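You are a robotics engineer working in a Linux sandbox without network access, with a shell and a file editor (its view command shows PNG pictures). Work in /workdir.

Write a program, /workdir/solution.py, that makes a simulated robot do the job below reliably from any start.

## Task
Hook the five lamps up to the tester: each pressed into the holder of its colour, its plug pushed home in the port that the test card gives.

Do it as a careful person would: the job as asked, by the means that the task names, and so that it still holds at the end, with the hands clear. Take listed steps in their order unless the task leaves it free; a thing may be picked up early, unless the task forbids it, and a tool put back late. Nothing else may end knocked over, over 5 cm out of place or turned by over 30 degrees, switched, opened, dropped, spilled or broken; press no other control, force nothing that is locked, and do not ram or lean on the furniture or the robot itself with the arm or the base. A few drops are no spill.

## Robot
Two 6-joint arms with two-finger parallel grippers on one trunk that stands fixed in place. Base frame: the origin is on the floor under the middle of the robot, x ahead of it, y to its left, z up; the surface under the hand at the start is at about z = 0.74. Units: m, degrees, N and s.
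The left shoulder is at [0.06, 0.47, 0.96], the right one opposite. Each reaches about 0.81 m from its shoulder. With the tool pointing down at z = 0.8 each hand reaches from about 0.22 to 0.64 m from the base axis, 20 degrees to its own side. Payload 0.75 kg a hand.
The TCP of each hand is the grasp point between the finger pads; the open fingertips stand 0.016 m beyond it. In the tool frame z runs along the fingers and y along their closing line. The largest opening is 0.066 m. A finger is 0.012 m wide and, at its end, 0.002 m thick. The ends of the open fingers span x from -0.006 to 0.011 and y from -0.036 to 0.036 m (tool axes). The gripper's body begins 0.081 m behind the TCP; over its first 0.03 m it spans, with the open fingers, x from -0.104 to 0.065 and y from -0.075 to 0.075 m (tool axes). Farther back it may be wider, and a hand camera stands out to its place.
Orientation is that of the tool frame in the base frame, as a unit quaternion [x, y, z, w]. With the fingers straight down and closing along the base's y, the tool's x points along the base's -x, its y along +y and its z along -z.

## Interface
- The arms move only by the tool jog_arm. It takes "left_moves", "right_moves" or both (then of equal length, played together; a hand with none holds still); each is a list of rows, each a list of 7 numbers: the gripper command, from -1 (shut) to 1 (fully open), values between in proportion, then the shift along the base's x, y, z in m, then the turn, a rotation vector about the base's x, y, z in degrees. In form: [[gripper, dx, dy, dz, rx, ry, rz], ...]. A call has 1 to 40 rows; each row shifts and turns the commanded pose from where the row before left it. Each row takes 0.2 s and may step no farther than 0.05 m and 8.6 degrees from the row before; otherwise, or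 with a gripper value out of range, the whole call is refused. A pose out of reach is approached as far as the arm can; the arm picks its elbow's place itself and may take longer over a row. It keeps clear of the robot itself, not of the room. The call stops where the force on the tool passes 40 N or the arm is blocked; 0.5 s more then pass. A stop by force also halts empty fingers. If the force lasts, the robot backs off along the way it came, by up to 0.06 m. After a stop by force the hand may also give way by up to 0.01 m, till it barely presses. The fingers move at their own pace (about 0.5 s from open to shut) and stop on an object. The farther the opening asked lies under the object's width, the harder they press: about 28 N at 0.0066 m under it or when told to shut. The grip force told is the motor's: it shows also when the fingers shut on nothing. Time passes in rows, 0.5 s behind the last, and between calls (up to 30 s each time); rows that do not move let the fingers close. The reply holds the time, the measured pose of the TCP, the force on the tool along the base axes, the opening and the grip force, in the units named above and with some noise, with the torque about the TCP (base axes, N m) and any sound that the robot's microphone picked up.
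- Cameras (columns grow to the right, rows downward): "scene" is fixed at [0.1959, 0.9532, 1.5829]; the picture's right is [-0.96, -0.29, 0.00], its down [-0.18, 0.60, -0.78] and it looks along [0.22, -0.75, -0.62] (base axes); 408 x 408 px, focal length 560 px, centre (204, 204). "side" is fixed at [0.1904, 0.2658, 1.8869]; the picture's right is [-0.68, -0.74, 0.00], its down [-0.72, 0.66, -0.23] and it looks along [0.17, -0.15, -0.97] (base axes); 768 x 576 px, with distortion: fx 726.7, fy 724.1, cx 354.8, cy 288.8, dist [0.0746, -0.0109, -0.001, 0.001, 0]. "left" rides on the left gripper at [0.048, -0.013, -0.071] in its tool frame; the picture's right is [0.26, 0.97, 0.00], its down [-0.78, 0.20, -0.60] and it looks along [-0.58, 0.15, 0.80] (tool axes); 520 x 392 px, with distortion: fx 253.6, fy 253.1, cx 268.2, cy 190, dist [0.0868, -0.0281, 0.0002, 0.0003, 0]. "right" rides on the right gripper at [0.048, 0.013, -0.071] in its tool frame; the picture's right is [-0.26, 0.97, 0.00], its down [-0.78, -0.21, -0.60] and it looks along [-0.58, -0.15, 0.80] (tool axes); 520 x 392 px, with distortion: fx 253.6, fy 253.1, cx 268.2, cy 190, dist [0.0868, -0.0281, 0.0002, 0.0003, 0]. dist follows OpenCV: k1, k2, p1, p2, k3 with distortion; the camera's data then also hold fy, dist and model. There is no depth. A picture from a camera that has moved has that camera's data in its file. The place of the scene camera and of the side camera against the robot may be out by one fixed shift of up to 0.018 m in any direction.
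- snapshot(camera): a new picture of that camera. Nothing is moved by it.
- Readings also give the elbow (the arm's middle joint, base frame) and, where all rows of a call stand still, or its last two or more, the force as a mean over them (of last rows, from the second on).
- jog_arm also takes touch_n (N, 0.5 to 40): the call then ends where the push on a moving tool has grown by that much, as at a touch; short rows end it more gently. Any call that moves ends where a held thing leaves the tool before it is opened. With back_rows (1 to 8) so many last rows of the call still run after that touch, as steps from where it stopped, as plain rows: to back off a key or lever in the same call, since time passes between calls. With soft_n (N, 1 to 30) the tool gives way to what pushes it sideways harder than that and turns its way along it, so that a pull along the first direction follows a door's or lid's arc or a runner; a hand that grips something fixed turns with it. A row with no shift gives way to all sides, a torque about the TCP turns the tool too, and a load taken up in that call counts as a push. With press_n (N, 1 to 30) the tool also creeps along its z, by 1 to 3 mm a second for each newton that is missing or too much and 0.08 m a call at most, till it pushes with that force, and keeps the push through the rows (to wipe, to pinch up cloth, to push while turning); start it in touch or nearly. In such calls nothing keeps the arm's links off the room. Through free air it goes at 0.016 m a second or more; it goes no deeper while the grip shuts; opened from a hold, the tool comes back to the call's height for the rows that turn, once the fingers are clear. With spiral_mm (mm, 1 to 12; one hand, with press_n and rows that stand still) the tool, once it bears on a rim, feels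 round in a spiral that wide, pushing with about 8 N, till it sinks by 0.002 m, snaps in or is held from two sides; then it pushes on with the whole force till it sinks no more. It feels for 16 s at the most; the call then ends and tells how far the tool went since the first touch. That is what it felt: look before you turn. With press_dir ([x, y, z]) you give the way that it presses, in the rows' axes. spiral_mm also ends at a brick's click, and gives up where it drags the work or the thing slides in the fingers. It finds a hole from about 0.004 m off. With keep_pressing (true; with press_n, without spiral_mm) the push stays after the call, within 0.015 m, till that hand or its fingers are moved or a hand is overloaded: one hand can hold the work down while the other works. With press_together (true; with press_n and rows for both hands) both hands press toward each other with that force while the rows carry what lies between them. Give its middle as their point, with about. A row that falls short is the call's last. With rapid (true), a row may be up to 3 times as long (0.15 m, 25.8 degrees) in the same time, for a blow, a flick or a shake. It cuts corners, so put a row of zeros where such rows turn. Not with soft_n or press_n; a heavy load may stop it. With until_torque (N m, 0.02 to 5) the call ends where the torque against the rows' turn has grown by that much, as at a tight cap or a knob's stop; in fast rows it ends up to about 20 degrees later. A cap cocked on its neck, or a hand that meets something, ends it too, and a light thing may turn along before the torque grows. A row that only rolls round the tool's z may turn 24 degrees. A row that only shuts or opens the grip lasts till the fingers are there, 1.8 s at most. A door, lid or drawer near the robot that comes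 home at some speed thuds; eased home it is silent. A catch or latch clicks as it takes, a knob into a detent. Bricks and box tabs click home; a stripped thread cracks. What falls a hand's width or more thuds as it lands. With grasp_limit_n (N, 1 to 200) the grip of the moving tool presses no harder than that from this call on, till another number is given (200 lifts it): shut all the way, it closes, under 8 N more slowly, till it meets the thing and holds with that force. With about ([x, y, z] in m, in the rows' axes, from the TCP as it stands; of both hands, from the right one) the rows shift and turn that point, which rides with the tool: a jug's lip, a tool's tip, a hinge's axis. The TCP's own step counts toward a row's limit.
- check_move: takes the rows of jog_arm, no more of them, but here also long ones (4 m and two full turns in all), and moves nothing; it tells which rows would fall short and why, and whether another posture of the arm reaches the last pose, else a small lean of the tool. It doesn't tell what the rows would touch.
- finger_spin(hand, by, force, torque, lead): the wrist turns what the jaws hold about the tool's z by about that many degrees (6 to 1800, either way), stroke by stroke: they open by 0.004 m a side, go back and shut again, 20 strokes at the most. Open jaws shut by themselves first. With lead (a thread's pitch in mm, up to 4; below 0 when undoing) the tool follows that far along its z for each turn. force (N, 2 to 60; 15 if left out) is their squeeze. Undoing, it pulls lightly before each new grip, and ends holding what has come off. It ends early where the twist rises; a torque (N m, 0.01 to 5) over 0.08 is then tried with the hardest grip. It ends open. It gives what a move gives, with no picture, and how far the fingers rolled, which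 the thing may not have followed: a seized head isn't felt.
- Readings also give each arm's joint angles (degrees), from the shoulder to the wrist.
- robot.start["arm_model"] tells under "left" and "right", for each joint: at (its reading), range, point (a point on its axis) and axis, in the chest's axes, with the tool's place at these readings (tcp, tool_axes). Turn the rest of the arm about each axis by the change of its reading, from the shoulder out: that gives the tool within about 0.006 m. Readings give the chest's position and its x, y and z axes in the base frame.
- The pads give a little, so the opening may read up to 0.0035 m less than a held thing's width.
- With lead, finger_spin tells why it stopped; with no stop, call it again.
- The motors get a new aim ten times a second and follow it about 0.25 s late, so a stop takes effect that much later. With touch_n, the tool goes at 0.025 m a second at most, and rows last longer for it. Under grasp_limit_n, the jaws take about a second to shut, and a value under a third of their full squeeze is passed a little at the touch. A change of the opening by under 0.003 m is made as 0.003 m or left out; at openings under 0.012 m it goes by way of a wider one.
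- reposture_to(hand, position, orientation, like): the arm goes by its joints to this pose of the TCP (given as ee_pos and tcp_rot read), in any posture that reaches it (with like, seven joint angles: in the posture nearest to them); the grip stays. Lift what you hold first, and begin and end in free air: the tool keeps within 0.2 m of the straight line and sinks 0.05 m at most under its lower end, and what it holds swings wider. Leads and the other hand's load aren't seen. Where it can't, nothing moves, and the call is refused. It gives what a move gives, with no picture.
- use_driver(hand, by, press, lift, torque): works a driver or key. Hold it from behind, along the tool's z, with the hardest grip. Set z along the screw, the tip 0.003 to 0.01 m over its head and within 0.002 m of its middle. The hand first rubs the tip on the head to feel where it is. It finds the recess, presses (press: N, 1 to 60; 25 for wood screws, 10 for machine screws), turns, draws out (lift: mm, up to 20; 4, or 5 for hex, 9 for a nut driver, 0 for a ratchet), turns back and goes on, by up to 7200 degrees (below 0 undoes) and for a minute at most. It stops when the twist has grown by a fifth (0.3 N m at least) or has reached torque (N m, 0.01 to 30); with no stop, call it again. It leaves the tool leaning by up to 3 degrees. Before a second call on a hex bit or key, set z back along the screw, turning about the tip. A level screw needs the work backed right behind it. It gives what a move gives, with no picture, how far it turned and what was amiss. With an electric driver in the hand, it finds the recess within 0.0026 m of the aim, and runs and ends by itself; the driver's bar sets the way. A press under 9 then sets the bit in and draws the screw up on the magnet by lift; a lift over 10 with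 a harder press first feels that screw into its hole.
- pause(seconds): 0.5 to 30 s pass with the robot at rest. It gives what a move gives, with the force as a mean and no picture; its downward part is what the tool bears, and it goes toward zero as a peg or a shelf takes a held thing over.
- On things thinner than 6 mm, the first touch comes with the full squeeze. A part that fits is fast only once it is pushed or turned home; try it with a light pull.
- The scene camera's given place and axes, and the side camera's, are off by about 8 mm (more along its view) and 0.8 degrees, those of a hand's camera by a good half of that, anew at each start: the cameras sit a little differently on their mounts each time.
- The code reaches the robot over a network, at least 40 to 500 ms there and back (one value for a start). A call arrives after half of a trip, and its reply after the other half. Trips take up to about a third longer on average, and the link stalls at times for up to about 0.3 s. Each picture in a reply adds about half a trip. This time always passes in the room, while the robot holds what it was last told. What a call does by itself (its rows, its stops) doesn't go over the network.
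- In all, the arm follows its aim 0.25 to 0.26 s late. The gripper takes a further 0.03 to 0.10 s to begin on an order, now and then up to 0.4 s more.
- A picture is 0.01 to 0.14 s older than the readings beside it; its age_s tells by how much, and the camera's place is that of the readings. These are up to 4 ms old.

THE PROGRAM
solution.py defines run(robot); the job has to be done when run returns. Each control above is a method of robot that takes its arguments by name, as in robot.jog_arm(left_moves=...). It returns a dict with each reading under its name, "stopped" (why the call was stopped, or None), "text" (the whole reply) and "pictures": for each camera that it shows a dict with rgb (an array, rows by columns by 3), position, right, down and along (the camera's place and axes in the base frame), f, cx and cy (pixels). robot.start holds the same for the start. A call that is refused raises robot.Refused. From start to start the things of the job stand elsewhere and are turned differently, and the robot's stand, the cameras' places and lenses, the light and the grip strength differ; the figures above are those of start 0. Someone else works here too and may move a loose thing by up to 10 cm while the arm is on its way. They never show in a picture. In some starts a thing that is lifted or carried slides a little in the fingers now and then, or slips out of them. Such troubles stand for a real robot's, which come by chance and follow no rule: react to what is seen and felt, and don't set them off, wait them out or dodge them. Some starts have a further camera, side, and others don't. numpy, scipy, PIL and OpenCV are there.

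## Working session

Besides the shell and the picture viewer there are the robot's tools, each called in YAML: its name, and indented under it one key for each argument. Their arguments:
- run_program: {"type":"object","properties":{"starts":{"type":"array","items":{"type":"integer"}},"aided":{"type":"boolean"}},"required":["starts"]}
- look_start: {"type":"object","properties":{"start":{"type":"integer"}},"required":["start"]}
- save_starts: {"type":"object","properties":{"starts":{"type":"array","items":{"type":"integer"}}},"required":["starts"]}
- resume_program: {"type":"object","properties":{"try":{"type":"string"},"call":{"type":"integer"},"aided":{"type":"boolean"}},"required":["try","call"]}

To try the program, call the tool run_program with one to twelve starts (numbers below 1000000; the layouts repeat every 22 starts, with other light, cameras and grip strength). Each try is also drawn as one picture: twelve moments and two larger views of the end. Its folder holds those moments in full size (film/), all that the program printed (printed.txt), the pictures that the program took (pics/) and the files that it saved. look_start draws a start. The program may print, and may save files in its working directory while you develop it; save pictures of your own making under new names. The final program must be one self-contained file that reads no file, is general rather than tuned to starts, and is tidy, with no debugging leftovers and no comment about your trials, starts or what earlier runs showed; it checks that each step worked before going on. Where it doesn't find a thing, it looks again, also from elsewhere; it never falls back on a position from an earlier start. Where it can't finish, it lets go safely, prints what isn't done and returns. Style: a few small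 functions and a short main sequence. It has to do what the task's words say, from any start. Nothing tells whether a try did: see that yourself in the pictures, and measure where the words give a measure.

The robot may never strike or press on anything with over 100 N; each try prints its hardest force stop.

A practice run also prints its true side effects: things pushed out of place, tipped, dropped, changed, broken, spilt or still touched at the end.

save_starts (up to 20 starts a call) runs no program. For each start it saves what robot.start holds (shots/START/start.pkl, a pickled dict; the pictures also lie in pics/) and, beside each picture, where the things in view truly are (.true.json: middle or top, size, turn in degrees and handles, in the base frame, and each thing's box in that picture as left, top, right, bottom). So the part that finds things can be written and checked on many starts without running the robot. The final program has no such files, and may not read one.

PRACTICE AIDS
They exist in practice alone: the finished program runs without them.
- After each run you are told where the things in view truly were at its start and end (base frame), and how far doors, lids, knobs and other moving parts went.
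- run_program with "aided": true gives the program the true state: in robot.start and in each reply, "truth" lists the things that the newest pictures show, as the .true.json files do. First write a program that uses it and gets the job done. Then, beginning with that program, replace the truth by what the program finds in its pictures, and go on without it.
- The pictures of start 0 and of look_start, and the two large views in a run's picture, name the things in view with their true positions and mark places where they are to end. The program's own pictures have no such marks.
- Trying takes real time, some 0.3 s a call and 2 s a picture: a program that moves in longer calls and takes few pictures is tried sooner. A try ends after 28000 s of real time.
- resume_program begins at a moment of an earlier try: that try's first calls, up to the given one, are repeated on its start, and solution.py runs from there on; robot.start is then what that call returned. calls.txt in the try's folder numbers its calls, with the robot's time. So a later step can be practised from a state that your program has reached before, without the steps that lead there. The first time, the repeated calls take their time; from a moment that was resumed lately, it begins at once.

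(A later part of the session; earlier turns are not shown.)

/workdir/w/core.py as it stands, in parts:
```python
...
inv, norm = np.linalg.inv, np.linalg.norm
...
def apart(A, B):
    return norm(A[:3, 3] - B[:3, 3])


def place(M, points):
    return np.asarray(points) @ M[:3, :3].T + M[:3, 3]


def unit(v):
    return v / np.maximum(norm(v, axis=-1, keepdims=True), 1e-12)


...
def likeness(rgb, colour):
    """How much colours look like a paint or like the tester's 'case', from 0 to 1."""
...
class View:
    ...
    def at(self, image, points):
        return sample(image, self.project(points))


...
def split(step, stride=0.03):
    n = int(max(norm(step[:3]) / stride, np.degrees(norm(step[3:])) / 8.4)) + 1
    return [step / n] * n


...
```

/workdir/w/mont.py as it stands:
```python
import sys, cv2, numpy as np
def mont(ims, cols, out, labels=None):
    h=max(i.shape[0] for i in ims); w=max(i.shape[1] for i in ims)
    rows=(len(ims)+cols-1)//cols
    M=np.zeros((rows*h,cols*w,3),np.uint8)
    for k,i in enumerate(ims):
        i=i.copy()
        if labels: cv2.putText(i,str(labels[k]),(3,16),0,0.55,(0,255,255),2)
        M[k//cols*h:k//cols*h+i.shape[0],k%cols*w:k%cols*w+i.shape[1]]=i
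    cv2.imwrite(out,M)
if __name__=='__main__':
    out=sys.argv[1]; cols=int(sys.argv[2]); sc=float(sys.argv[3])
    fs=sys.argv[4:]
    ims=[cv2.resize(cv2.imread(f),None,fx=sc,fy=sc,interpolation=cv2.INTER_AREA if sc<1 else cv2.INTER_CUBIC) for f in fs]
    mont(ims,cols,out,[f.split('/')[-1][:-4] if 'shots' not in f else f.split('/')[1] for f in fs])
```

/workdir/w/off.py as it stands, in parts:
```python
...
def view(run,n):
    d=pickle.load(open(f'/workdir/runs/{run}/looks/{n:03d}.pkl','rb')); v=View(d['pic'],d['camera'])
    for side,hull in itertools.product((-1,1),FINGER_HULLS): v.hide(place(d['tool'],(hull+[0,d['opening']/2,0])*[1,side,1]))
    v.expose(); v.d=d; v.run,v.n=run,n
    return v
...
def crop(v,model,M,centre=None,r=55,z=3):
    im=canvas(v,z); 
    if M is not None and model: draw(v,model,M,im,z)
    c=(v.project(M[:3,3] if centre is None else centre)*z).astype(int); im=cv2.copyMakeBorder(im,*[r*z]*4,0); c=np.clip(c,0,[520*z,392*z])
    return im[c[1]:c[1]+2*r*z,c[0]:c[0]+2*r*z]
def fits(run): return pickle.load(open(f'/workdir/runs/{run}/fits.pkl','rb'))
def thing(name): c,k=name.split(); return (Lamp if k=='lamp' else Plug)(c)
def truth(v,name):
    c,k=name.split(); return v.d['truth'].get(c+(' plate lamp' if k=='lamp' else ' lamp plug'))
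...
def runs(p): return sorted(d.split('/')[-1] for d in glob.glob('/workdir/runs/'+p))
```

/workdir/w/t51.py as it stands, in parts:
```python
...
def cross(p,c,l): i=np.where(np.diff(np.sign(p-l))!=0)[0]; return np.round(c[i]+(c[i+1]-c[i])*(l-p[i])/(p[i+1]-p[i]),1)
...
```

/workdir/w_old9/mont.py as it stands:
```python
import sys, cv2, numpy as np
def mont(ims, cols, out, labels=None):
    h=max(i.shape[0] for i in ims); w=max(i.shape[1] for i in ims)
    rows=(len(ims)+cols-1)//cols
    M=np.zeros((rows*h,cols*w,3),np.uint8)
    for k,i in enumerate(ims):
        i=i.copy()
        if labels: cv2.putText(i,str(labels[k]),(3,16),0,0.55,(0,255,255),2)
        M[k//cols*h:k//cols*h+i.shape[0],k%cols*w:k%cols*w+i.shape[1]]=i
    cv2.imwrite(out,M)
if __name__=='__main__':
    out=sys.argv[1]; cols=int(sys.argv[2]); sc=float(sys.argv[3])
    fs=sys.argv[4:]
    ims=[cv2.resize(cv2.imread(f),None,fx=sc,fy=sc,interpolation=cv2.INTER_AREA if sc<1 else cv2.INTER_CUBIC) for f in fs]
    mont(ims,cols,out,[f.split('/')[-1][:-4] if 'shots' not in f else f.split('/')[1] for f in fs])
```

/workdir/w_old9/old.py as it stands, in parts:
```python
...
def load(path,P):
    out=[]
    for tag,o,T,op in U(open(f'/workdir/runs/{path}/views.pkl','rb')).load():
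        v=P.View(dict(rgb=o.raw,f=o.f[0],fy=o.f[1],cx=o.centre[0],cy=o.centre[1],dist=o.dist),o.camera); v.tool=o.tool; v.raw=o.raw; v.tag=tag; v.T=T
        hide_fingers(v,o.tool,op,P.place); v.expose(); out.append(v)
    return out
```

```bash
cd /workdir/w; sed -n '/^class Thing/,$p' p1_see.py; cat t49.py
```

```text
class Thing:
    """A lamp or a plug. PAINTED, BLACK and their surroundings are points with z towards the camera; PLUMB is the axis that is vertical when it lies."""

    def __init__(self, colour):
        self.colour, self.name = colour, f'{colour} {type(self).__name__.lower()}'
        self.pose = self.seat = self.home = None
        self.elusive = self.handled = self.snapped = self.suspect = self.done = False
        self.proud, self.failures = 0, []

    def at_home(self):
        """Whether its pin is in the right socket, however deep."""
        return self.seat is not None and apart(self.seat, self.home) < 0.001

    def swivel(self, axes, *degrees):
        """A turn about the place where the fingers hold it."""
        return pose(self.STATION * X) @ turn(axes, *degrees) @ pose(-self.STATION * X)

    def tipped(self, M, pitch, roll):
        """The pose M with another pitch and roll."""
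        return pose(place(M, self.MIDDLE)) @ turn('ZYX', heading(M[:3, 0]), pitch, roll) @ pose(-self.MIDDLE)

    def balls(self):
        """Its body as a row of balls (middle and radius) in the tester's frame, if it sits in a socket."""
        return [] if self.seat is None else [(place(self.seat, x * X), 0.6 * self.WIDTH) for x in np.arange(-0.003, -0.028, -0.008)]

    def box(self, M):
        """The room that it takes up at pose M, with a plug's stiff end of lead: the pose of the middle and the half sizes."""
        return M @ pose(-self.LENGTH / 2 * X), np.array([self.LENGTH, self.WIDTH, self.WIDTH]) / 2

    def looks(self, view, spots, axis, paint):
        """How well the picture suits this thing with its painted part at each of the spots."""
        towards = view.eye - spots
        up = unit(towards - np.outer(towards @ axis, axis))
        frames = np.stack([np.broadcast_to(axis, up.shape), np.cross(up, axis), up], 1)

        def values(image, points):
            return view.at(image, spots[:, None] + (points - self.MIDDLE).reshape(-1, 3) @ frames)
        painted, beside = values(view.rgb, self.PAINTED).mean(1, keepdims=True), values(view.rgb, self.BY_PAINTED)
        distinct = ramp(norm(beside - painted, axis=2), 10, 30) * ramp(beside.max(2), 40, 70)
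        dark = ramp(values(view.rgb, self.BLACK).mean((1, 2)) / (values(view.rgb, self.BY_BLACK).mean((1, 2)) + 1), 0.85, 0.3)
        alike = values(paint, self.PAINTED).mean(1) - 0.8 * (self.colour != 'white') * values(paint, self.BY_PAINTED).mean(1)
        return np.maximum(alike, 0) ** 2 * distinct.mean(1) ** 2 * dark * values(view.free, self.BLACK).min(1)

    def candidates(self, view, allowed):
        """The likeliest poses of this thing in the picture; more of them if it has been hard to find, as among printed things."""
        paint, grey, found = view.shows(self.colour), view.rgb.mean(2), []
        black = ((grey < 0.6 * cv2.blur(grey, (31, 31))) * view.free).astype(np.float32)
        for level, axes in self.RESTS:
            spots = grid(np.arange(0.15, 0.75, 0.002), np.arange(-0.58, 0.58, 0.002), [level])[:, :, 0]
            by_black = cv2.dilate(view.at(black, spots), np.ones((23, 23))) > 0.5
            spots = spots[by_black & (view.at(cv2.blur(paint, (3, 3)), spots) > 0.7)]
            spots = spots[allowed(spots, level)]
            if len(spots):
                scores = np.array([self.looks(view, spots, axis, paint) for axis in axes])
                for _ in range(8 if self.elusive else 3):
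                    a, i = np.unravel_index(scores.argmax(), scores.shape)
                    found.append((scores[a, i], pointing(spots[i], axes[a]) @ pose(-self.MIDDLE)))
                    scores[:, norm(spots - spots[i], axis=1) < 0.02] = 0
        return [M for score, M in sorted(found, key=lambda item: -item[0])[:20 if self.elusive else 4] if score > 0.05]

    def locate(self, view, guess, sigma):
        return fit(view, self.model, guess, sigma)

    def measure(self, view, guess, sigma):
        """This thing's pose near the guess, or None if its outline or its colour doesn't show there, and how sure that is (about 1 is sure)."""
        M, share = self.locate(view, guess, sigma)
        if M is not None:
            skin = self.MIDDLE + 0.4 * self.WIDTH * unit(place(inv(M), view.eye) * [0, 1, 1]) + np.outer([-0.006, -0.002, 0.002], X)
            if likeness(view.at(view.rgb, place(M, skin)) * 1.3, self.colour).max() > 0.3:
                return M, share + 0.4 * self.looks(view, place(M, [self.MIDDLE]), M[:3, 0], view.shows(self.colour))[0]
        return None, 0

    def grip(self, angle, lying):
        """The tool's pose in this thing's frame, with the pads on its axis, or as much higher as the table demands."""
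        G = pose(self.STATION * X) @ leaning(0, angle) @ pose([-0.0025, 0, -0.01])
        up = np.sign(np.cos(np.radians(angle)))
        lowest = (up * place(G, [[0.011, 0, 0.018], [-0.006, 0, 0.018]])[:, 2]).min()
        return pose(lying * up * max(0.002 - self.WIDTH / 2 - lowest, 0) * Z) @ G


LEVEL_AXES = [turn('Z', yaw)[:3, 0] for yaw in range(0, 360, 12)]


class Lamp(Thing):
    WIDTH, WIDEST, LENGTH, PIN, ENTERED, STATION, BEST_AIM = 0.021, 0.023, 0.038, 0.0137, 0.0045, -0.017, -1.0
    ANGLES = {110: 0.15, 115: 0, 120: 0, 125: 0.03, 130: 0.08, 135: 0.15, 140: 0.25, 145: 0.4, 150: 0.6, 165: 50, 180: 50, 195: 50}
    MIDDLE, PLUMB = -0.029 * X, 'Y'
    PAINTED = grid([-0.033, -0.028], [-0.004, 0, 0.004], [0.005])
    BY_PAINTED = np.r_[grid([-0.034, -0.027], [-0.016, 0.016], [0]).reshape(-1, 3), [[-0.047, 0, 0]]]
    BLACK = grid([-0.015, -0.009, -0.004], [-0.006, 0, 0.006], [0.009])
    BY_BLACK = grid([-0.015, -0.006], [-0.016, 0.016], [0])
    RESTS = [(RACK_TOP + 0.029, [-Z]), (TESTER_TOP + 0.029, [-Z]), (TABLE + 0.0105, LEVEL_AXES), (TESTER_TOP + 0.0105, LEVEL_AXES)]

    def locate(self, view, guess, sigma):
        """A lamp that has fallen may lean on something. Its lead leaves it along -z, on the side which shows darker."""
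        M, share = super().locate(view, guess if upright(guess) else pointing(guess[:3, 3], guess[:3, 0]), sigma)
        for pitch in (-27, 20):
            if M is not None and not upright(M) and share < 0.75:
                M, share = max((M, share), super().locate(view, self.tipped(M, pitch, 0), sigma), key=lambda item: item[1] + 0.03 * (item[0] is M))
        if M is None or upright(M):
            return M, share
        stub = grid([-0.0075, -0.0055], [0], [-0.013, -0.016, -0.019])
        return min((M @ turn('X', roll) for roll in (-90, 90)), key=lambda M: view.at(view.rgb, place(M, stub)).mean()), share

    def model(self, eye):
        body, dome, neck, crown = 0.0102, 0.00955, -0.02255 * X, -0.02755 * X
        a, glass = unit(eye * [0, 1, 1]), tint(self.colour) if norm(eye) > 0.15 else ANY    # from near by, the dome mirrors the gripper
        b, half = np.cross(a, X), np.arccos(min(body / norm(eye[1:]), 1))
        parts = [arc(0 * X, body, a, b, 20, DARK, np.degrees(half), a + X), arc(neck, dome, a, b, 20, PAINT[self.colour], np.degrees(half), a + X)]
        for s in (-1, 1):
            d = a * np.cos(half) + s * b * np.sin(half)
            parts += [line(body * d, body * d + neck, d, 12, DARK), line(dome * d + neck, dome * d + crown, d, 4, glass)]
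        if eye[0] > 0.02:
            parts += [line(0.002 * X + 0.003 * d, 0.012 * X + 0.003 * d, d, 8, ANY) for d in (b, -b)]
            parts[0] = arc(0 * X, body, -a, b, 20, DARK, 180 - np.degrees(half))
        e = eye - crown
        k = min(dome / norm(e), 0.9)
        return np.vstack(parts + [arc(crown + k * k * e, dome * np.sqrt(1 - k * k), np.cross(unit(e), b), b, 24, glass, 85)])


class Plug(Thing):
    WIDTH, WIDEST, LENGTH, PIN, ENTERED, STATION, BEST_AIM = 0.012, 0.0165, 0.05, 0.009, 0.0022, -0.017, 0.2
    ANGLES = {20: 0.2, 25: 0.03, 30: 0, 35: 0.2, 40: 0.6, 10: 50, 0: 50, -15: 50, 170: 50, 180: 50, 195: 50, 210: 50}
    MIDDLE, PLUMB = -0.013 * X, 'Z'
    PAINTED = grid([-0.021, -0.016, -0.01, -0.005], [-0.003, 0.003], [0.004])
    BY_PAINTED = np.r_[grid([-0.02, -0.013, -0.006], [-0.013, 0.013], [0]).reshape(-1, 3), [[0.015, 0, 0], [0.019, 0, 0]]]
    BLACK = np.r_[grid([-0.031, -0.034], [-0.0015, 0.0015], [0.001]).reshape(-1, 3), [[-0.039, 0, 0], [-0.043, 0, 0]]]
    BY_BLACK = grid([-0.04, -0.033], [-0.009, 0.009], [0])
    RESTS = [(TABLE + 0.006, LEVEL_AXES), (TESTER_TOP + 0.006, LEVEL_AXES)]

    def locate(self, view, guess, sigma):
        """A loose plug may lie on an edge or stand on its nose, which shows only from near by. Its roll is left out, as the fingers undo it."""
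        M, share = super().locate(view, guess, sigma)
        if self.seat is not None:
            return M, share
        pitch = -np.degrees(np.arcsin(guess[2, 0]))
        for pitch, roll in itertools.product((pitch, 30 * (pitch < 15)), (0, 45)) if apart(view.camera, guess) < 0.25 else ():
            if share < 0.82:
                M, share = max((M, share), super().locate(view, self.tipped(guess, pitch, roll), [4, 4, 5, 8, 6, 8]), key=lambda item: item[1] + 0.03 * (item[0] is M))
        return M if M is None else pointing(M[:3, 3], M[:3, 0]), share

    def model(self, eye):
        half, rounding, pin = np.array([0.0114, 0.0044, 0.0044]), 0.0015, 0.00225
        eye, parts = eye - self.MIDDLE, []
        for d, corner in itertools.product(np.eye(3), itertools.product((-1, 1), repeat=3)):
            if d @ corner > 0 and (1 - d) @ (eye * corner > half) == 1:
                middle = (1 - d) * corner * half
                out = unit(np.cross(d, eye - middle))
                middle += rounding * out * np.sign(out @ middle)
                before_case = self.colour == 'white' and middle[0] > 0.01 and norm(eye) < 0.11
                parts.append(line(middle - half * d, middle + half * d, middle, 16 if d[0] else 7, -DARK if before_case else tint(self.colour)))
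        up = unit(eye * [0, 1, 1])
        side = np.cross(X, up)
        for d in (side, -side):
            parts += [line(-0.013 * X + 0.0039 * d, -0.023 * X + 0.0025 * d, d, 10, DARK), line(0.013 * X + pin * d, 0.0205 * X + pin * d, d, 6, ANY)]
        parts.append(arc(0.0205 * X, pin, np.cross(unit(eye - 0.0205 * X), side), side, 6, ANY, 80))
        if eye[0] < -0.013:
            parts.append(arc(-0.013 * X, 0.0039, up, side, 10, -PAINT[self.colour], 80, up + X))
        E = np.vstack(parts)
        spans = np.sort((np.array([-half, half])[:, None] - eye) / (E[:, :3] - eye + 1e-12), axis=0)
        E[:, :3] += self.MIDDLE
        return E[spans[0].max(1) > np.minimum(spans[1].min(1), 1)]
import sys,cv2; sys.path.insert(0,'/workdir/w')
from mont import mont
L=[a.split(':') for a in sys.argv[3:]]; sc=float(sys.argv[1])/2
mont([cv2.resize(cv2.imread(f'/workdir/runs/{r}/looks/{int(n):03d}.jpg'),None,fx=sc,fy=sc,interpolation=cv2.INTER_AREA) for r,n in L],int(sys.argv[2]),'/workdir/w/m2.png',[r[-7:]+':'+n for r,n in L])
```

```bash
cd /workdir/w; python3 t49.py 1 3 062_start335:30 062_start335:31 062_start335:36 062_start335:120 062_start335:121 062_start335:122; sed -n '1,/^class Thing/p' p1_see.py | sed -n 1,215p
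```

```text
"""Hooks five lamps up to the tester: each lamp into the holder of its colour, then its plug into the port on the card.

Everything is found with the hand cameras and measured anew by the hand that works on it, because the arms'
readings are only good locally. Poses are 4 x 4 matrices in the base frame. A lamp's or plug's own frame has
its origin where the pin leaves the body, and the pin points along x; a socket's frame is that of the thing at home in it.
"""
import contextlib
import itertools
import re

import cv2
import numpy as np
from scipy.optimize import linear_sum_assignment
from scipy.spatial.transform import Rotation

X, Y, Z = np.eye(3)
inv, norm = np.linalg.inv, np.linalg.norm

TABLE, RACK_TOP, TESTER_TOP, CLEAR, ALOFT = 0.74, 0.762, 0.795, 0.91, 1.13
PITCH, LEAD, TRAIL, PATIENCE = 0.048, 0.35, 0.32, 3600
PAINT = {'orange': np.array([245, 150, 35.]), 'red': np.array([200, 40, 40.]), 'white': np.array([225, 232, 235.]),
         'blue': np.array([40, 90, 215.]), 'green': np.array([40, 160, 70.])}
PALEST = {'orange': 0.58, 'red': 0.4, 'blue': 0.48, 'green': 0.3}
CASE, DARK, ANY = np.array([85, 98, 118.]), -np.ones(3), np.zeros(3)
FINGER_HULLS = [np.array(corners) / 1000 for corners in (
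    [[9.5, -1, 17], [-3, -1, 17], [9.5, 3, 17], [-25, 6.5, -52], [17, 25, -32], [3.5, 9.5, -68]],
    [[x, y, z] for x, z in ((20, -61.5), (26.5, -50.5), (23.5, -42.5), (16, -38)) for y in (16, 29)],
    [[22, 5.8, -30], [18, 30.5, -38], [14, 34, -107], [22, 9.8, -79], [-55, 7.5, -65]])]


# ---------------------------------------------------------------- geometry

def pose(p=(0, 0, 0), R=np.eye(3)):
    M = np.eye(4)
    M[:3, :3], M[:3, 3] = R, p
    return M


def turn(axes, *degrees):
    return pose(R=Rotation.from_euler(axes, np.squeeze(degrees), degrees=True).as_matrix())


def nudge(x):
    return pose(x[:3], Rotation.from_rotvec(x[3:]).as_matrix())


def gap(A, B):
    """The shift and the rotation vector (base axes) that lead from pose A to pose B."""
    return np.r_[B[:3, 3] - A[:3, 3], Rotation.from_matrix(B[:3, :3] @ A[:3, :3].T).as_rotvec()]


def apart(A, B):
    return norm(A[:3, 3] - B[:3, 3])


def place(M, points):
    return np.asarray(points) @ M[:3, :3].T + M[:3, 3]


def unit(v):
    return v / np.maximum(norm(v, axis=-1, keepdims=True), 1e-12)


def heading(v):
    return np.degrees(np.arctan2(v[1], v[0]))


def grid(*axes):
    return np.stack(np.meshgrid(*axes, indexing='ij'), -1)


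def ramp(value, zero, one):
    return np.clip((value - zero) / (one - zero), 0, 1)


def leaning(yaw, tilt):
    """A tool that points down, with its tip tilted towards the heading yaw and its camera behind."""
    return turn('ZY', yaw, 180 - tilt)


def upright(M):
    return M[2, 0] < -0.7


def back(distance):
    return pose(-distance * Z)


def pointing(p, axis):
    """The pose at p whose x lies along the axis and whose y is level."""
    side = unit(np.cross(Z if abs(axis[2]) < 0.7 else X, axis))
    return pose(p, np.c_[axis, side, np.cross(axis, side)])


# ---------------------------------------------------------------- pictures

def sample(image, uv):
    flat = np.ascontiguousarray(uv, np.float32).reshape(-1, 2)
    rows = np.resize(flat, (len(flat) // 1000 + 1, 1000, 2))
    values = cv2.remap(image, rows, None, cv2.INTER_LINEAR, borderMode=cv2.BORDER_REPLICATE)
    return values.reshape(-1, *image.shape[2:])[:len(flat)].reshape(uv.shape[:-1] + image.shape[2:])


def tint(colour):
    return ANY if colour == 'white' else PAINT[colour] - PAINT[colour].mean()


def likeness(rgb, colour):
    """How much colours look like a paint or like the tester's 'case', from 0 to 1."""
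    grey = rgb.mean(-1)
    hue = rgb - grey[..., None]
    richness = norm(hue, axis=-1) / (grey + 5)
    if colour == 'case':
        return ramp((rgb[..., 2] - rgb[..., 0]) / (grey + 5), -0.03, 0.07) * ramp(richness, 0.55, 0.4) * ramp(grey, 160, 135) * ramp(grey, 40, 60)
    if colour == 'white':
        return ramp(richness, 0.25, 0.15) * ramp(grey, 110, 150)
    return ramp(unit(hue) @ unit(tint(colour)), 0.9, 0.96) * ramp(richness - PALEST[colour], 0, 0.2)


def camera_of(picture):
    return pose(picture['position'], Rotation.from_matrix(np.c_[picture['right'], picture['down'], picture['along']]).as_matrix())


class View:
    """A hand camera's picture, with the camera's pose and the part of it that the fingers leave free."""

    def __init__(self, picture, camera):
        self.rgb = cv2.GaussianBlur(picture['rgb'].astype(np.float32), (0, 0), 0.7)
        self.camera, self.eye = camera, camera[:3, 3]
        self.f = np.array([picture['f'], picture.get('fy', picture['f'])])
        self.centre = np.array([picture['cx'], picture['cy']])
        self.dist = np.array(picture.get('dist', np.zeros(5)), float)
        self.free = np.ones(self.rgb.shape[:2], np.float32)
        self.free[:3] = self.free[-3:] = self.free[:, :3] = self.free[:, -3:] = 0

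    def project(self, points):
        P = place(inv(self.camera), points)
        xy = P[..., :2] / np.maximum(P[..., 2:], 0.005)
        r2 = np.minimum((xy ** 2).sum(-1, keepdims=True), 2.5)
        k1, k2, p1, p2 = self.dist[:4]
        return (xy * (1 + k1 * r2 + k2 * r2 ** 2 + 2 * (xy @ [[p2], [p1]])) + r2 * [p2, p1]) * self.f + self.centre

    def hide(self, corners):
        cv2.fillConvexPoly(self.free, cv2.convexHull(self.project(corners).round().astype(np.int32)), 0)

    def expose(self):
        self.rgb *= np.clip(190 / np.percentile(self.rgb.mean(2)[self.free > 0], 88), 0.6, 1.6)

    def shows(self, colour):
        """The likeness of each pixel to a colour; hidden ones get a low value."""
        return np.where(self.free > 0, likeness(self.rgb, colour), 0.2).astype(np.float32)

    def marks(self):
        """How much each pixel stands out from its surroundings; hidden ones get a middling value."""
        return np.where(self.free > 0, ramp(norm(self.rgb - cv2.blur(self.rgb, (31, 31)), axis=2), 15, 50), 0.4).astype(np.float32)

    def at(self, image, points):
        return sample(image, self.project(points))


# ---------------------------------------------------------------- fitting outlines

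def edge(points, outward, contrast):
    """Outline samples: place, direction, outward direction, and the colour inside less that outside."""
    n = len(points) - 1
    return np.c_[(points[1:] + points[:-1]) / 2, unit(np.diff(points, axis=0)), np.broadcast_to(outward, (n, 3)), np.tile(unit(contrast), (n, 1))]


def line(a, b, outward, n, contrast):
    return edge(np.linspace(a, b, n + 1), outward, contrast)


def arc(centre, radius, a, b, n, contrast, span=180, outward=None):
    t = np.radians(np.linspace(-span, span, n + 1))
    d = np.outer(np.cos(t), a) + np.outer(np.sin(t), b)
    return edge(centre + radius / np.cos((t[1] - t[0]) / 2) * d, d[1:] + d[:-1] if outward is None else outward, contrast)


def outline(view, model, M):
    """The samples of a model at pose M, with their pixels, their normals and whether they are in sight."""
    E = model(place(inv(M), view.eye))
    uv, along, out = (view.project(place(M, E[:, :3] + d)) for d in (0, 1e-4 * E[:, 3:6], 1e-4 * E[:, 6:9]))
    n = unit((along - uv)[:, ::-1] * [1, -1])
    n *= np.where((n * (out - uv)).sum(1) < 0, -1, 1)[:, None]
    return E, uv, n, sample(view.free, uv) > 0.9


def strength(step, contrast):
    """How well a step in colour suits an edge's contrast; a contrast of zero is suited by any step."""
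    return np.where(contrast.any(-1), (step * contrast).sum(-1), norm(3 * step - 2 * step.mean(-1, keepdims=True), axis=-1))


def search(view, model, guess, sigma):
    """The rough pose, as a nudge of the guess, at which the model's outline shows the most contrast."""
    rng = np.random.default_rng(0)
    x, spread = np.zeros(6), np.diag(sigma ** 2)
    shade = np.log(view.rgb + 15) * 60
    size = norm(sigma[:3]) * view.f[0] / max(apart(view.camera, guess), 0.05)
    for reach in np.geomspace(np.clip(size / 2, 3, 12), 2, 5):
        E, _, n, _ = outline(view, model, guess @ nudge(x))
        xs = rng.multivariate_normal(x, spread, 800)
        uv = view.project(place(guess, E[:, :3] @ Rotation.from_rotvec(xs[:, 3:]).as_matrix().transpose(0, 2, 1) + xs[:, None, :3]))
        score = sum(np.clip(strength(sample(shade, uv - k * n) - sample(shade, uv + k * n), E[:, 9:]), -20, 60) for k in (reach, reach / 3))
        best = xs[np.argsort(-(score * sample(view.free, uv)).sum(1))[:40]]
        x, spread = best[:15].mean(0), 1.5 * np.cov(best.T)
    return x


def nearest_edges(view, uv, n, contrast, reach):
    """How far along its normal each sample's edge lies in the picture (pixels), and how steep it is."""
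    s = np.arange(-reach - 1, reach + 1.01, 0.5)
    profile = sample(view.rgb, uv[:, None] + s[:, None] * n[:, None])
    slope = strength(profile[:, :-2] - profile[:, 2:], contrast[:, None]) * np.maximum(130 / (profile.mean((1, 2)) + 20), 1)[:, None]
    a, b, c = slope[:, :-2], slope[:, 1:-1], slope[:, 2:]
    merit = np.where((b >= a) & (b > c), np.minimum(b, 40) * np.exp(-0.5 * (s[2:-2] / reach) ** 2), 0)
```

View /workdir/w/m2.png

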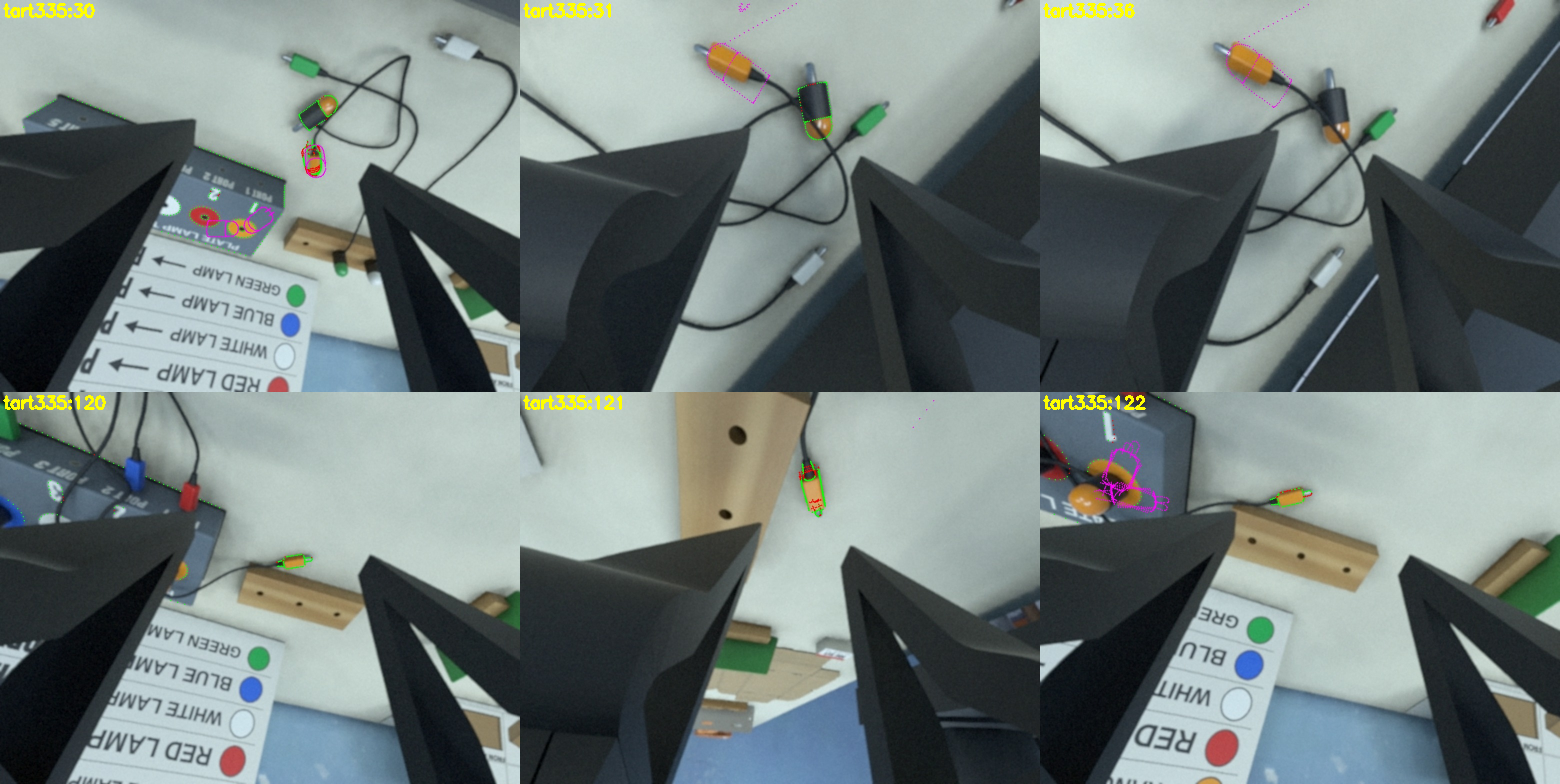

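```bash
cd /workdir/w; cat off.py
```

```text
"""offline helpers"""
import sys,glob,pickle,re,time; sys.path.insert(0,'/workdir/w')
import core,dev
from core import *
from dev import mm,ps,draw
from mont import mont
def view(run,n):
    d=pickle.load(open(f'/workdir/runs/{run}/looks/{n:03d}.pkl','rb')); v=View(d['pic'],d['camera'])
    for side,hull in itertools.product((-1,1),FINGER_HULLS): v.hide(place(d['tool'],(hull+[0,d['opening']/2,0])*[1,side,1]))
    v.expose(); v.d=d; v.run,v.n=run,n
    return v
def canvas(v,z=2): return cv2.resize((255*(np.clip(v.d['pic']['rgb']/255.*v.rgb.mean()/v.d['pic']['rgb'].mean(),0,1))**.8).astype(np.uint8)[...,::-1],None,fx=z,fy=z,interpolation=cv2.INTER_CUBIC)
def crop(v,model,M,centre=None,r=55,z=3):
    im=canvas(v,z); 
    if M is not None and model: draw(v,model,M,im,z)
    c=(v.project(M[:3,3] if centre is None else centre)*z).astype(int); im=cv2.copyMakeBorder(im,*[r*z]*4,0); c=np.clip(c,0,[520*z,392*z])
    return im[c[1]:c[1]+2*r*z,c[0]:c[0]+2*r*z]
def fits(run): return pickle.load(open(f'/workdir/runs/{run}/fits.pkl','rb'))
def thing(name): c,k=name.split(); return (Lamp if k=='lamp' else Plug)(c)
def truth(v,name):
    c,k=name.split(); return v.d['truth'].get(c+(' plate lamp' if k=='lamp' else ' lamp plug'))
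def true_tester(v):
    T=v.d['truth'].get('lamp tester'); return T and pose([*T['centre'][:2],TESTER_TOP])@turn('Z',(T['yaw']+180)%180-90)
def runs(p): return sorted(d.split('/')[-1] for d in glob.glob('/workdir/runs/'+p))
```

```bash
cd /workdir/w; cat > t70.py <<'EOF'
from off import *
import collections
res=collections.Counter(); bad=[]
for run in runs('06[0-2]*')+runs('059*')+runs('054*')+runs('052*'):
    try: F=fits(run)
    except Exception: continue
    byn=collections.defaultdict(list)
    for n,nm,g,s,M,sh in F:
        if M is not None and nm.split()[-1] in('lamp','plug') and sh>0.6: byn[n].append((nm,M,sh))
    for n,L in byn.items():
        v=view(run,n)
        for nm in set(l[0] for l in L):
            t=thing(nm); T=truth(v,nm)
            _,M,sh=max((l for l in L if l[0]==nm),key=lambda l:l[2])
            if apart(v.camera,M)<0.105: continue
            true=bool(T) and norm(place(M,-0.013*X)-T['centre'])<0.04
            a=unit(place(inv(M), v.eye) * [0, 1, 1]); b=np.cross(a,X)
            skin = t.MIDDLE + 0.4 * t.WIDTH * a + np.outer([-0.006, -0.002, 0.002], X)
            old=likeness(v.at(v.rgb, place(M, skin)) * 1.3, t.colour).max()>0.3
            skin2=(skin[:,None]+np.outer([-0.25,0,0.25],t.WIDTH*b)).reshape(-1,3)
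            rgb=v.at(v.rgb,place(M,skin2))
            mid=likeness(rgb*1.3,t.colour).max()>0.3
            new=likeness(rgb*1.3-(t.colour!='white')*0.6*rgb.min(1,keepdims=True),t.colour).max()>0.3
            res[t.colour,true,old,mid,new]+=1
            if old!=new or true and not new: bad.append((run,n,nm,true,round(sh,2),old,mid,new,M))
for k in sorted(res): print(k,res[k])
pickle.dump(bad,open('bad.pkl','wb'))
EOF
time python3 t70.py | sed 's/np\.//g; s/_//g'
```

```text
('blue', True, False, False, False) 2
('blue', True, False, True, True) 5
('blue', True, True, True, True) 623
('green', False, True, True, True) 6
('green', True, False, False, False) 3
('green', True, False, True, True) 3
('green', True, True, True, True) 822
('orange', False, False, True, True) 2
('orange', False, True, True, True) 8
('orange', True, False, False, True) 5
('orange', True, False, True, True) 20
('orange', True, True, True, True) 782
('red', False, False, True, True) 1
('red', False, True, True, True) 3
('red', True, False, True, True) 1
('red', True, True, True, True) 637
('white', False, False, False, False) 199
('white', False, False, True, True) 17
('white', False, True, True, True) 90
('white', True, False, False, False) 92
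('white', True, False, True, True) 19
('white', True, True, True, True) 847
real	0m35.961s
user	0m24.067s
sys	0m4.135s
```

```bash
cd /workdir/w; cat > t71.py <<'EOF'
from off import *
B=pickle.load(open('bad.pkl','rb'))
B=[b for b in B if b[7]]
ims=[];lab=[]
for run,n,nm,true,sh,old,mid,new,M in sorted(B,key=lambda b:(b[2][0]=='w',b[3],b[2])):
    v=view(run,n); t=thing(nm)
    ims.append(cv2.resize(crop(v,t.model,M,place(M,-0.013*X),45,3),(130,130),interpolation=cv2.INTER_AREA)); lab.append(f'{nm[0]}{nm[-4]}{int(true)} {sh}')
mont(ims,12,'m2.png',lab)
EOF
python3 t71.py
```

```text
(no output)
```

View /workdir/w/m2.png

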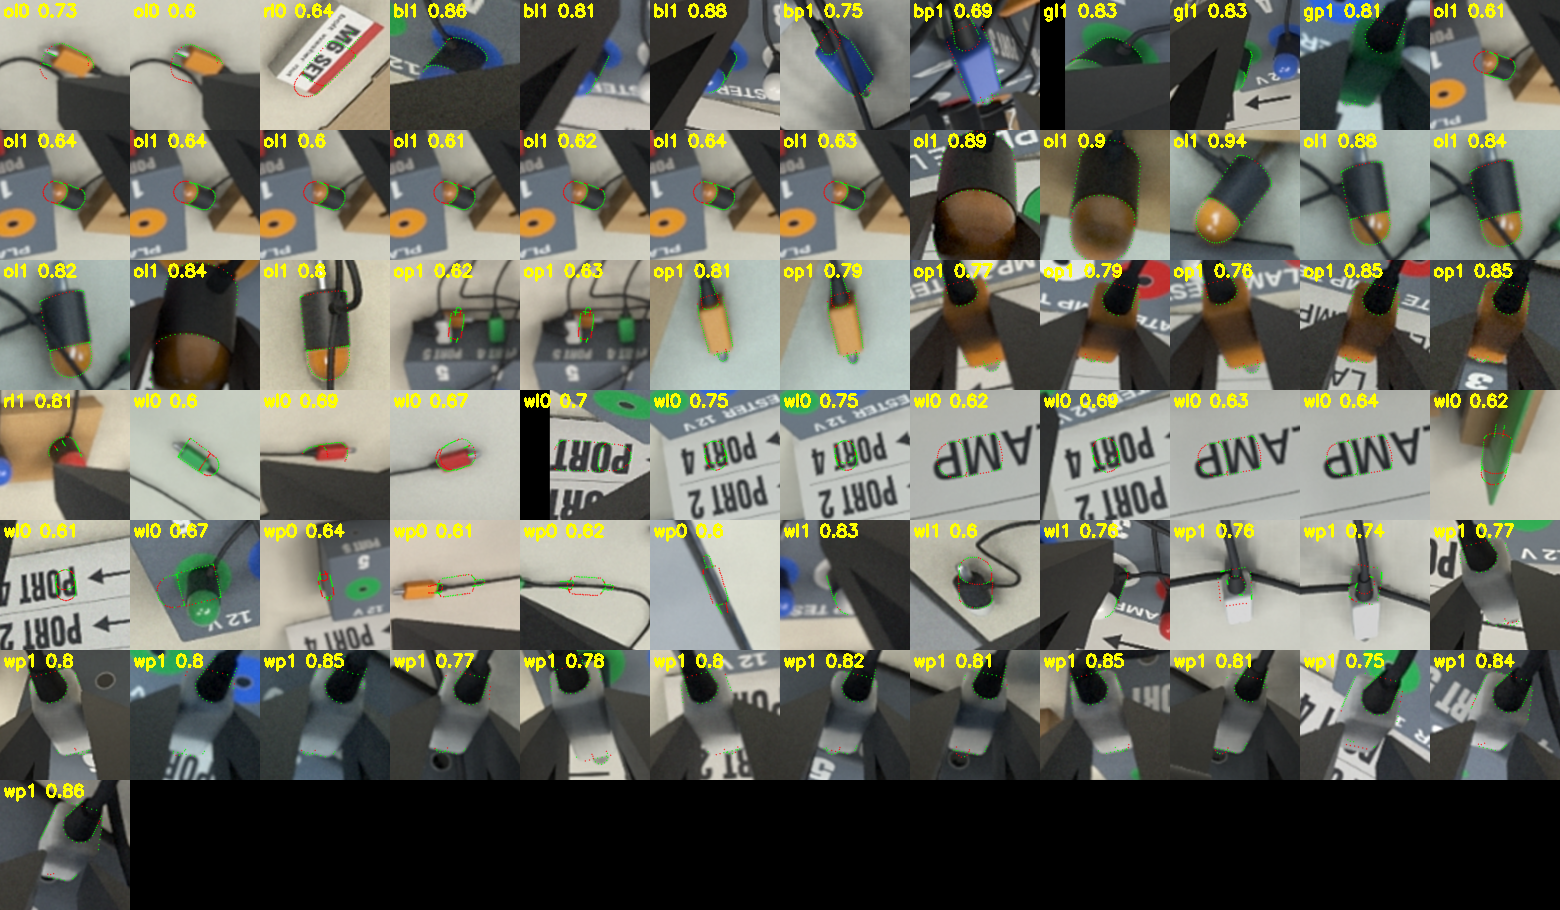

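```bash
cd /workdir; grep -v "fit " runs/062_start337/log.txt | awk '$1>=234 && $1<=432' | grep -v "land ->" | cut -c1-210 | head -120
```

```text
 235   570 mount =========== white lamp
 235   570  plan -> left cost 1.06 angle 125 skew 0 rolls -20,0 goal (0,0,2 h0 e-90)
 238   575   #48 look left [392. 327. 862.] [ 38.   6. 134. -58.  34. 107.]
 238   575  approach -> left cost 1.07 angle 125 skew 0 rolls -20,0 goal (0,0,2 h0 e-90)
 241   583   #49 look left [420. 339. 815.] [ 33.  16. 131. -71.  28. 117.]
 243   587  pick -> opening 0.0196 off [-0.1 -0.0 1.2 -0.0 -0.0 -0.0]
 249   605   laid (349,314,746 h116 e0)
 251   607     #50 look left [406.  28. 897.] [ 62.  33.  80. -38.  53.  83.]
 251   607     see_held -> [0.6 -0.1 1.2 -0.0 0.1 0.6]
 253   610     #51 look left [484.  24. 879.] [ 55.  43.  65. -34.  53.  71.]
 253   610     see_held -> [0.6 0.1 1.2 0.0 -0.1 1.1]
 256   615     #52 look left [488.  25. 848.] [ 54.  46.  66. -36.  49.  75.]
 256   615     see_held -> [0.2 0.0 0.7 0.0 -1.0 1.4]
 262   627    poke MISS (-3.5 -1.6 -1.1) (-2.8 -0.3 3.6) q46,67 slip 0,-1
 265   632     #53 look left [409.  22. 905.] [ 62.  34.  78. -38.  54.  82.]
 265   632     see_held -> [0.4 0.0 1.1 0.0 -0.5 0.9]
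 267   635     #54 look left [484.  25. 891.] [ 54.  42.  65. -32.  53.  71.]
 267   635     see_held -> [0.4 -0.0 1.0 0.0 -0.5 0.8]
 272   644     #55 look left [491.  23. 850.] [ 54.  47.  64. -34.  51.  73.]
 272   644     see_held -> [0.2 -0.0 1.0 0.0 -1.0 1.1]
 274   647     #56 look left [487.  27. 845.] [ 54.  46.  66. -35.  49.  74.]
 274   647     see_held -> [0.4 -0.0 1.1 0.0 -0.5 0.9]
 280   660    poke MISS (-4.7 -2.0 0.2) (-0.0 -5.2 1.1) q47,65 slip 0,-1
 283   664     #57 look left [413.  27. 906.] [ 62.  34.  78. -38.  54.  81.]
 283   664     see_held -> [0.2 -0.1 0.8 0.0 0.2 0.5]
 285   667     #58 look left [483.  24. 890.] [ 55.  42.  65. -34.  54.  72.]
 285   667     see_held -> [0.3 -0.2 1.1 0.0 -0.0 0.4]
 288   672     #59 look left [488.  26. 845.] [ 54.  46.  67. -36.  48.  76.]
 288   672     see_held -> [-0.1 -0.2 0.7 0.0 -0.8 1.0]
 292   680    poke MISS (-3.4 -0.8 -1.0) (-0.6 -3.0 1.3) q46,68 slip -0,-1
 295   685     #60 look left [411.  27. 906.] [ 62.  33.  78. -38.  54.  81.]
 295   685     see_held -> [-0.0 -0.2 0.7 0.0 -0.2 0.4]
 297   687     #61 look left [482.  26. 885.] [ 55.  42.  66. -34.  53.  72.]
 297   687     see_held -> [0.2 -0.2 1.1 0.0 -0.1 0.4]
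 301   695     #62 look left [487.  25. 846.] [ 54.  46.  66. -36.  48.  76.]
 301   695     see_held -> [-0.1 -0.2 0.7 0.0 -0.5 0.7]
 304   700    poke MISS (-3.0 2.6 -1.7) (-1.6 1.0 0.6) q45,69 slip -0,-1
 308   706     #63 look left [407.  29. 896.] [ 62.  34.  80. -38.  53.  83.]
 308   706     see_held -> [0.1 -0.2 1.2 0.0 -0.3 0.3]
 310   709     #64 look left [482.  27. 886.] [ 55.  42.  66. -34.  53.  72.]
 310   709     see_held -> [-0.0 -0.1 1.0 0.0 -0.4 0.5]
 313   714     #65 look left [489.  24. 848.] [ 54.  46.  66. -35.  49.  75.]
 313   714     see_held -> [-0.1 -0.1 0.9 0.0 -0.6 0.6]
 319   726    poke MISS (-0.9 2.6 -0.4) (-0.3 -1.4 3.6) q46,67 slip -0,-1
 320   728    !! SETBACK the white lamp did not go into its socket
 320   728  PRINT the white lamp did not go into its socket; trying again
 320   728  recover 
 321   730   set_down 
 323   734    #66 look left [288. -78. 911.] [ 72.  40.  60. -15.  63.  47.]
 327   749   set_down -> (342,-122,757 h-50 e2)
 329   752  find white lamp
 333   769   #67 look right [ 269. -128.  928.] [ 63.  10. 103. -10.  64.  68.]
 333   769  find -> (336,-119,749 h-10 e-3) true [0.332, -0.108, 0.751] tilt 90
 333   769  plan -> right cost 6.96 angle 180 skew 0 rolls -90,-180 goal (-130,-140,-44 h-50 e0)
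 335   783   #68 look right [ 322. -116.  857.] [  52.   27.   92.    3.   65. -120.]
 335   783  approach -> right cost 0.62 angle 180 skew 0 rolls -90,-180 goal (-130,-140,-44 h-50 e0)
 337   790   #69 look right [ 325. -112.  793.] [  53.   33.   95.    3.   53. -121.]
 342   801  pick -> opening 0.0196 off [0.5 0.0 1.3 0.0 0.0 0.0]
 343   802   set_down 
 345   809    #70 look right [ 306. -122.  898.] [58. 18. 98. -9. 62. 63.]
 348   822   set_down -> (329,-190,743 h-48 e-4)
 350   824  plan -> right cost 4.84 angle 130 skew 26 rolls -180,-70 goal (0,0,2 h0 e-90)
 353   834   #71 look right [ 295. -152.  840.] [ 63.  24. 104. -21.  61. -58.]
 353   834   plan -> right cost 2.61 angle 150 skew 13 rolls -90,-20 goal (0,0,2 h0 e-90)
 353   834  approach -> right cost 2.61 angle 150 skew 13 rolls -90,-20 goal (0,0,2 h0 e-90)
 355   840   #72 look right [ 302. -164.  791.] [ 64.  34. 100. -26.  65. -43.]
 357   843  pick -> opening 0.0196 off [-0.4 0.0 0.3 0.0 -0.0 -0.0]
 363   864   laid (306,-151,746 h-140 e0)
 365   869     #73 look right [400. -24. 868.] [  65.   33.  104. -104.   38.  136.]
 365   869     see_held -> [3.8 -0.2 -1.7 0.0 2.0 -1.6]
 367   871     #74 look right [498.   9. 872.] [ 57.  44.  79. -87.  33. 112.]
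 367   871     see_held -> [3.8 -0.2 -3.0 0.0 2.9 -1.8]
 370   882     #75 look right [502.  12. 843.] [ 57.  49.  78. -94.  34. 120.]
 370   882     see_held -> [3.7 -0.2 -2.0 0.0 1.8 -2.1]
 372   885     #76 look right [500.  16. 845.] [ 57.  49.  77. -92.  33. 117.]
 372   885     see_held -> [3.8 -0.2 -1.8 0.0 2.2 -1.9]
 378   897    poke in (-2.1 -1.1 -1.7) (11.2 -2.2 -2.7) q49,77 slip 4,2
 379   897    #77 look right [496.  16. 826.] [ 58.  50.  77. -92.  33. 120.]
 379   897    see_held -> [3.4 -0.5 0.8 -0.0 -0.7 -1.7]
 382   902  plan -> left cost 2.03 angle 135 skew 0 rolls -10,0 goal (0,0,2 h0 e-90)
 385   914   #78 look left [479.  85. 883.] [ 36.  29.  95.  47.  26. -64.]
 385   914   see_seated -> white lamp [-5.0 -0.7 -0.6 -0.0 -0.5 2.5]  true [0.498, 0.034, 0.811] tilt 3 rel [-0. -1. 43.]
 385   914  approach -> left cost 1.55 angle 115 skew 0 rolls 0,10 goal (0,0,2 h0 e-90)
 387   918   #79 look left [494.  54. 859.] [ 41.  40.  72.  13.  43. -36.]
 389   922  pick -> opening 0.0196 off [-0.4 0.0 0.7 0.0 -0.0 0.0]
 400   949   push FAIL 23.0N 8.0 8.8 9.0 9.4 9.9 10.0 10.9 13.0 13.9 14.3 17.9 (17.9 -2.5 -6.1) F [ 6  9 11 15 18 23 24 25 27 26]
 402   959      > left hand out of reach, approached as far as the arm can: row 12 (row 12: the arm is stretched; short by 0.02 m and 2.0 degrees)
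 406   968   laid (351,317,746 h118 e0)
 408   970     #80 look left [437.  40. 911.] [ 55.  34.  73. -24.  55.  59.]
 408   970     see_held -> [-6.2 -0.3 1.7 -0.0 -2.2 -0.2]
 410   972     #81 look left [486.  28. 876.] [ 50.  45.  58. -16.  58.  47.]
 410   972     see_held -> [-6.1 -0.3 1.8 -0.0 -2.3 -0.3]
 413   978     #82 look left [493.  26. 844.] [ 50.  48.  59. -16.  54.  48.]
 413   978     see_held -> [-5.9 -0.3 2.0 -0.0 -2.1 -0.2]
 416   983    poke in (-2.3 -0.0 -0.7) (10.9 0.9 -1.6) q48,60 slip -6,-2
 426  1008    push FAIL 25.2N 10.9 12.2 12.3 12.4 12.6 12.9 13.0 13.5 17.7 18.4 (18.4 0.8 -4.3) F [ 8 17 16 19 24 27 28 26 30]
 427  1008    #83 look left [488.  29. 820.] [ 50.  50.  61. -17.  51.  50.]
 427  1008    see_held -> [-12.4 -0.2 4.8 -0.0 -6.2 -0.1]
 429  1012  plan -> left cost 2.11 angle 135 skew 0 rolls -10,0 goal (0,0,2 h0 e-90)
 431  1016   #84 look left [424.  28. 905.] [ 63.  34.  82. -55.  51.  96.]
 431  1016   see_seated -> white lamp [-4.6 -0.2 -1.0 -0.0 -1.3 1.1]  true [0.498, 0.035, 0.811] tilt 1 rel [-0.  0. 43.]
 431  1016  approach -> left cost 2.11 angle 135 skew 0 rolls -10,0 goal (0,0,2 h0 e-90)
```

```bash
cd /workdir/w; python3 t49.py 1 3 062_start337:51 062_start337:59 062_start337:74 062_start337:78 062_start337:81 062_start337:84; cd ..; grep -v "fit " runs/062_start337/log.txt | awk '$1>=585 && $1<=770' | grep -E "push|poke|see_seated|brace|hold_down|pop|snap" | cut -c1-210 | head -60
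```

```text
 587  1368   see_seated -> white lamp [-3.9 -0.3 -0.9 0.0 -1.6 1.4]  true [0.498, 0.034, 0.811] tilt 1 rel [-0. -1. 43.]
 600  1398      > heard: snap
 601  1401   push SNAP 18.4N 7.7 8.3 9.0 8.5 9.5 9.4 9.4 9.8 11.2 (11.2 3.6 -0.8) F [ 5 11 12 14 18 19 22 26]
 602  1402     > heard: pop
 606  1415   see_seated -> white lamp [-2.5 0.2 -0.4 0.0 -0.1 -1.6]  true [0.498, 0.035, 0.81] tilt 1 rel [-0.  0. 42.]
 608  1417   see_seated -> white lamp [-3.5 0.2 -0.9 0.0 -0.6 -1.5]  true [0.498, 0.035, 0.81] tilt 1 rel [-0.  0. 42.]
 619  1440      > heard: snap
 620  1443   push SNAP 13.8N 10.2 11.3 11.7 11.9 12.0 12.4 13.7 (13.7 2.7 -2.9) F [10 12 15 16 19 22]
 622  1445     > heard: pop
 624  1449   see_seated -> white lamp [-2.8 0.2 -1.0 0.0 -0.6 -1.4]  true [0.498, 0.035, 0.809] tilt 2 rel [-0.  0. 41.]
 634  1470      > heard: snap
 635  1472   push SNAP 11.5N 10.7 11.1 11.2 12.0 12.2 13.2 (13.2 2.9 -0.3) F [12 11 12 15 17]
 656  1521    poke in (-1.7 -0.5 0.4) (6.3 0.4 0.1) q51,70 slip 2,-1
 656  1521    hold_down right y -96
 662  1535     brace -7.0 F [-12.7 -10.1  22.9] at [  33. -122.   18.] [ 26.  47.  84.  82.  40. -21.]
 668  1549       > heard: snap
 669  1552       > heard: pop
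 670  1554    brace 0.0 F [ 8.6  3.9 -5.9] at [  38. -122.   13.] [ 26.  46.  84.  79.  40. -16.]
 671  1560    push FAIL 18.2N 6.3 6.7 7.6 8.8 9.1 9.8 10.4 (10.4 0.4 -0.8) F [16 20 14 25 28 30]
 677  1576   see_seated -> white plug [-0.8 -0.6 0.4 -1.9 2.8 1.8]  true [0.429, -0.063, 0.767] tilt 87 rel [-71. -96.  -1.]
 682  1586   hold_down left y -96
 688  1600    brace -7.0 F [-5.7  4.4 16. ] at [33.  1. 11.] [34. 56. 57. 44. 48. -7.]
 689  1602    brace -13.0 F [ 2.1  0.7 22.7] at [33.  1. 11.] [34. 56. 58. 44. 47. -7.]
 690  1603    brace -19.0 F [-10.2   5.3  29.1] at [33.  1. 11.] [35. 56. 57. 43. 47. -6.]
 701  1632   brace 0.0 F [ 0.1 -0.7 -5.5] at [24.  9. 30.] [34. 55. 56. 42. 50. -4.]
 703  1638   push FAIL 20.7N 9.7 10.1 10.1 10.4 10.8 10.8 12.3 12.6 13.4 14.8 (14.8 4.4 2.9) F [12 12 20 11 24 23 20 21 25]
 708  1644   see_seated -> white plug [-0.3 -0.4 -0.0 1.7 3.2 2.7]  true [0.43, -0.063, 0.767] tilt 86 rel [-70. -96.  -1.]
 713  1654   hold_down left y -96
 719  1668    brace -7.0 F [-4.8  4.3 16.6] at [-35.  28.  10.] [ 33.  44.  90.  81.  40. -21.]
 720  1670    brace -13.0 F [-0.1 -0.6 23.8] at [-38.  28.   8.] [ 34.  44.  90.  80.  40. -22.]
 721  1671    brace -18.46148543979694 F [ 4.  -5.5 29.9] at [-40.  28.   7.] [ 34.  44.  90.  79.  40. -23.]
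 730  1693   brace 0.0 F [-1.1  0.9 -5.4] at [-46.  26.  31.] [ 34.  42.  90.  78.  41. -16.]
 731  1698   push FAIL 16.1N 10.8 11.0 11.1 11.1 11.3 11.8 15.1 19.8 (19.8 1.1 2.6) F [10 11  8 11 17 13 17]
 736  1705   see_seated -> white plug [-2.7 -0.4 0.3 0.1 1.5 -2.2]  true [0.436, -0.064, 0.766] tilt 91 rel [-71. -95.  -2.]
 742  1717   hold_down left y -96
 748  1732    brace -7.0 F [-9.6  8.2 15.5] at [ 34. -22.   9.] [36. 60. 49. 41. 50. -0.]
 749  1734    brace -13.0 F [ 7.6 -5.6 22.5] at [ 34. -22.   8.] [36. 60. 49. 40. 50. -1.]
 750  1735    brace -18.066530055218458 F [ 2.2 -0.8 27.4] at [ 34. -22.   8.] [36. 59. 49. 40. 49. -1.]
 760  1760   brace 0.0 F [ 2.9 -1.4 -5.1] at [ 26. -14.  36.] [36. 59. 48. 39. 52.  2.]
 762  1767   push FAIL 18.4N 7.0 7.5 7.5 7.6 7.8 9.2 9.6 11.0 13.9 (13.9 3.3 6.0) F [ 4 16  9 11 20 23 22 19]
 767  1773   see_seated -> white plug [-2.0 -1.1 0.7 -1.0 3.0 0.9]  true [0.437, -0.065, 0.767] tilt 87 rel [-70. -96.  -1.]
```

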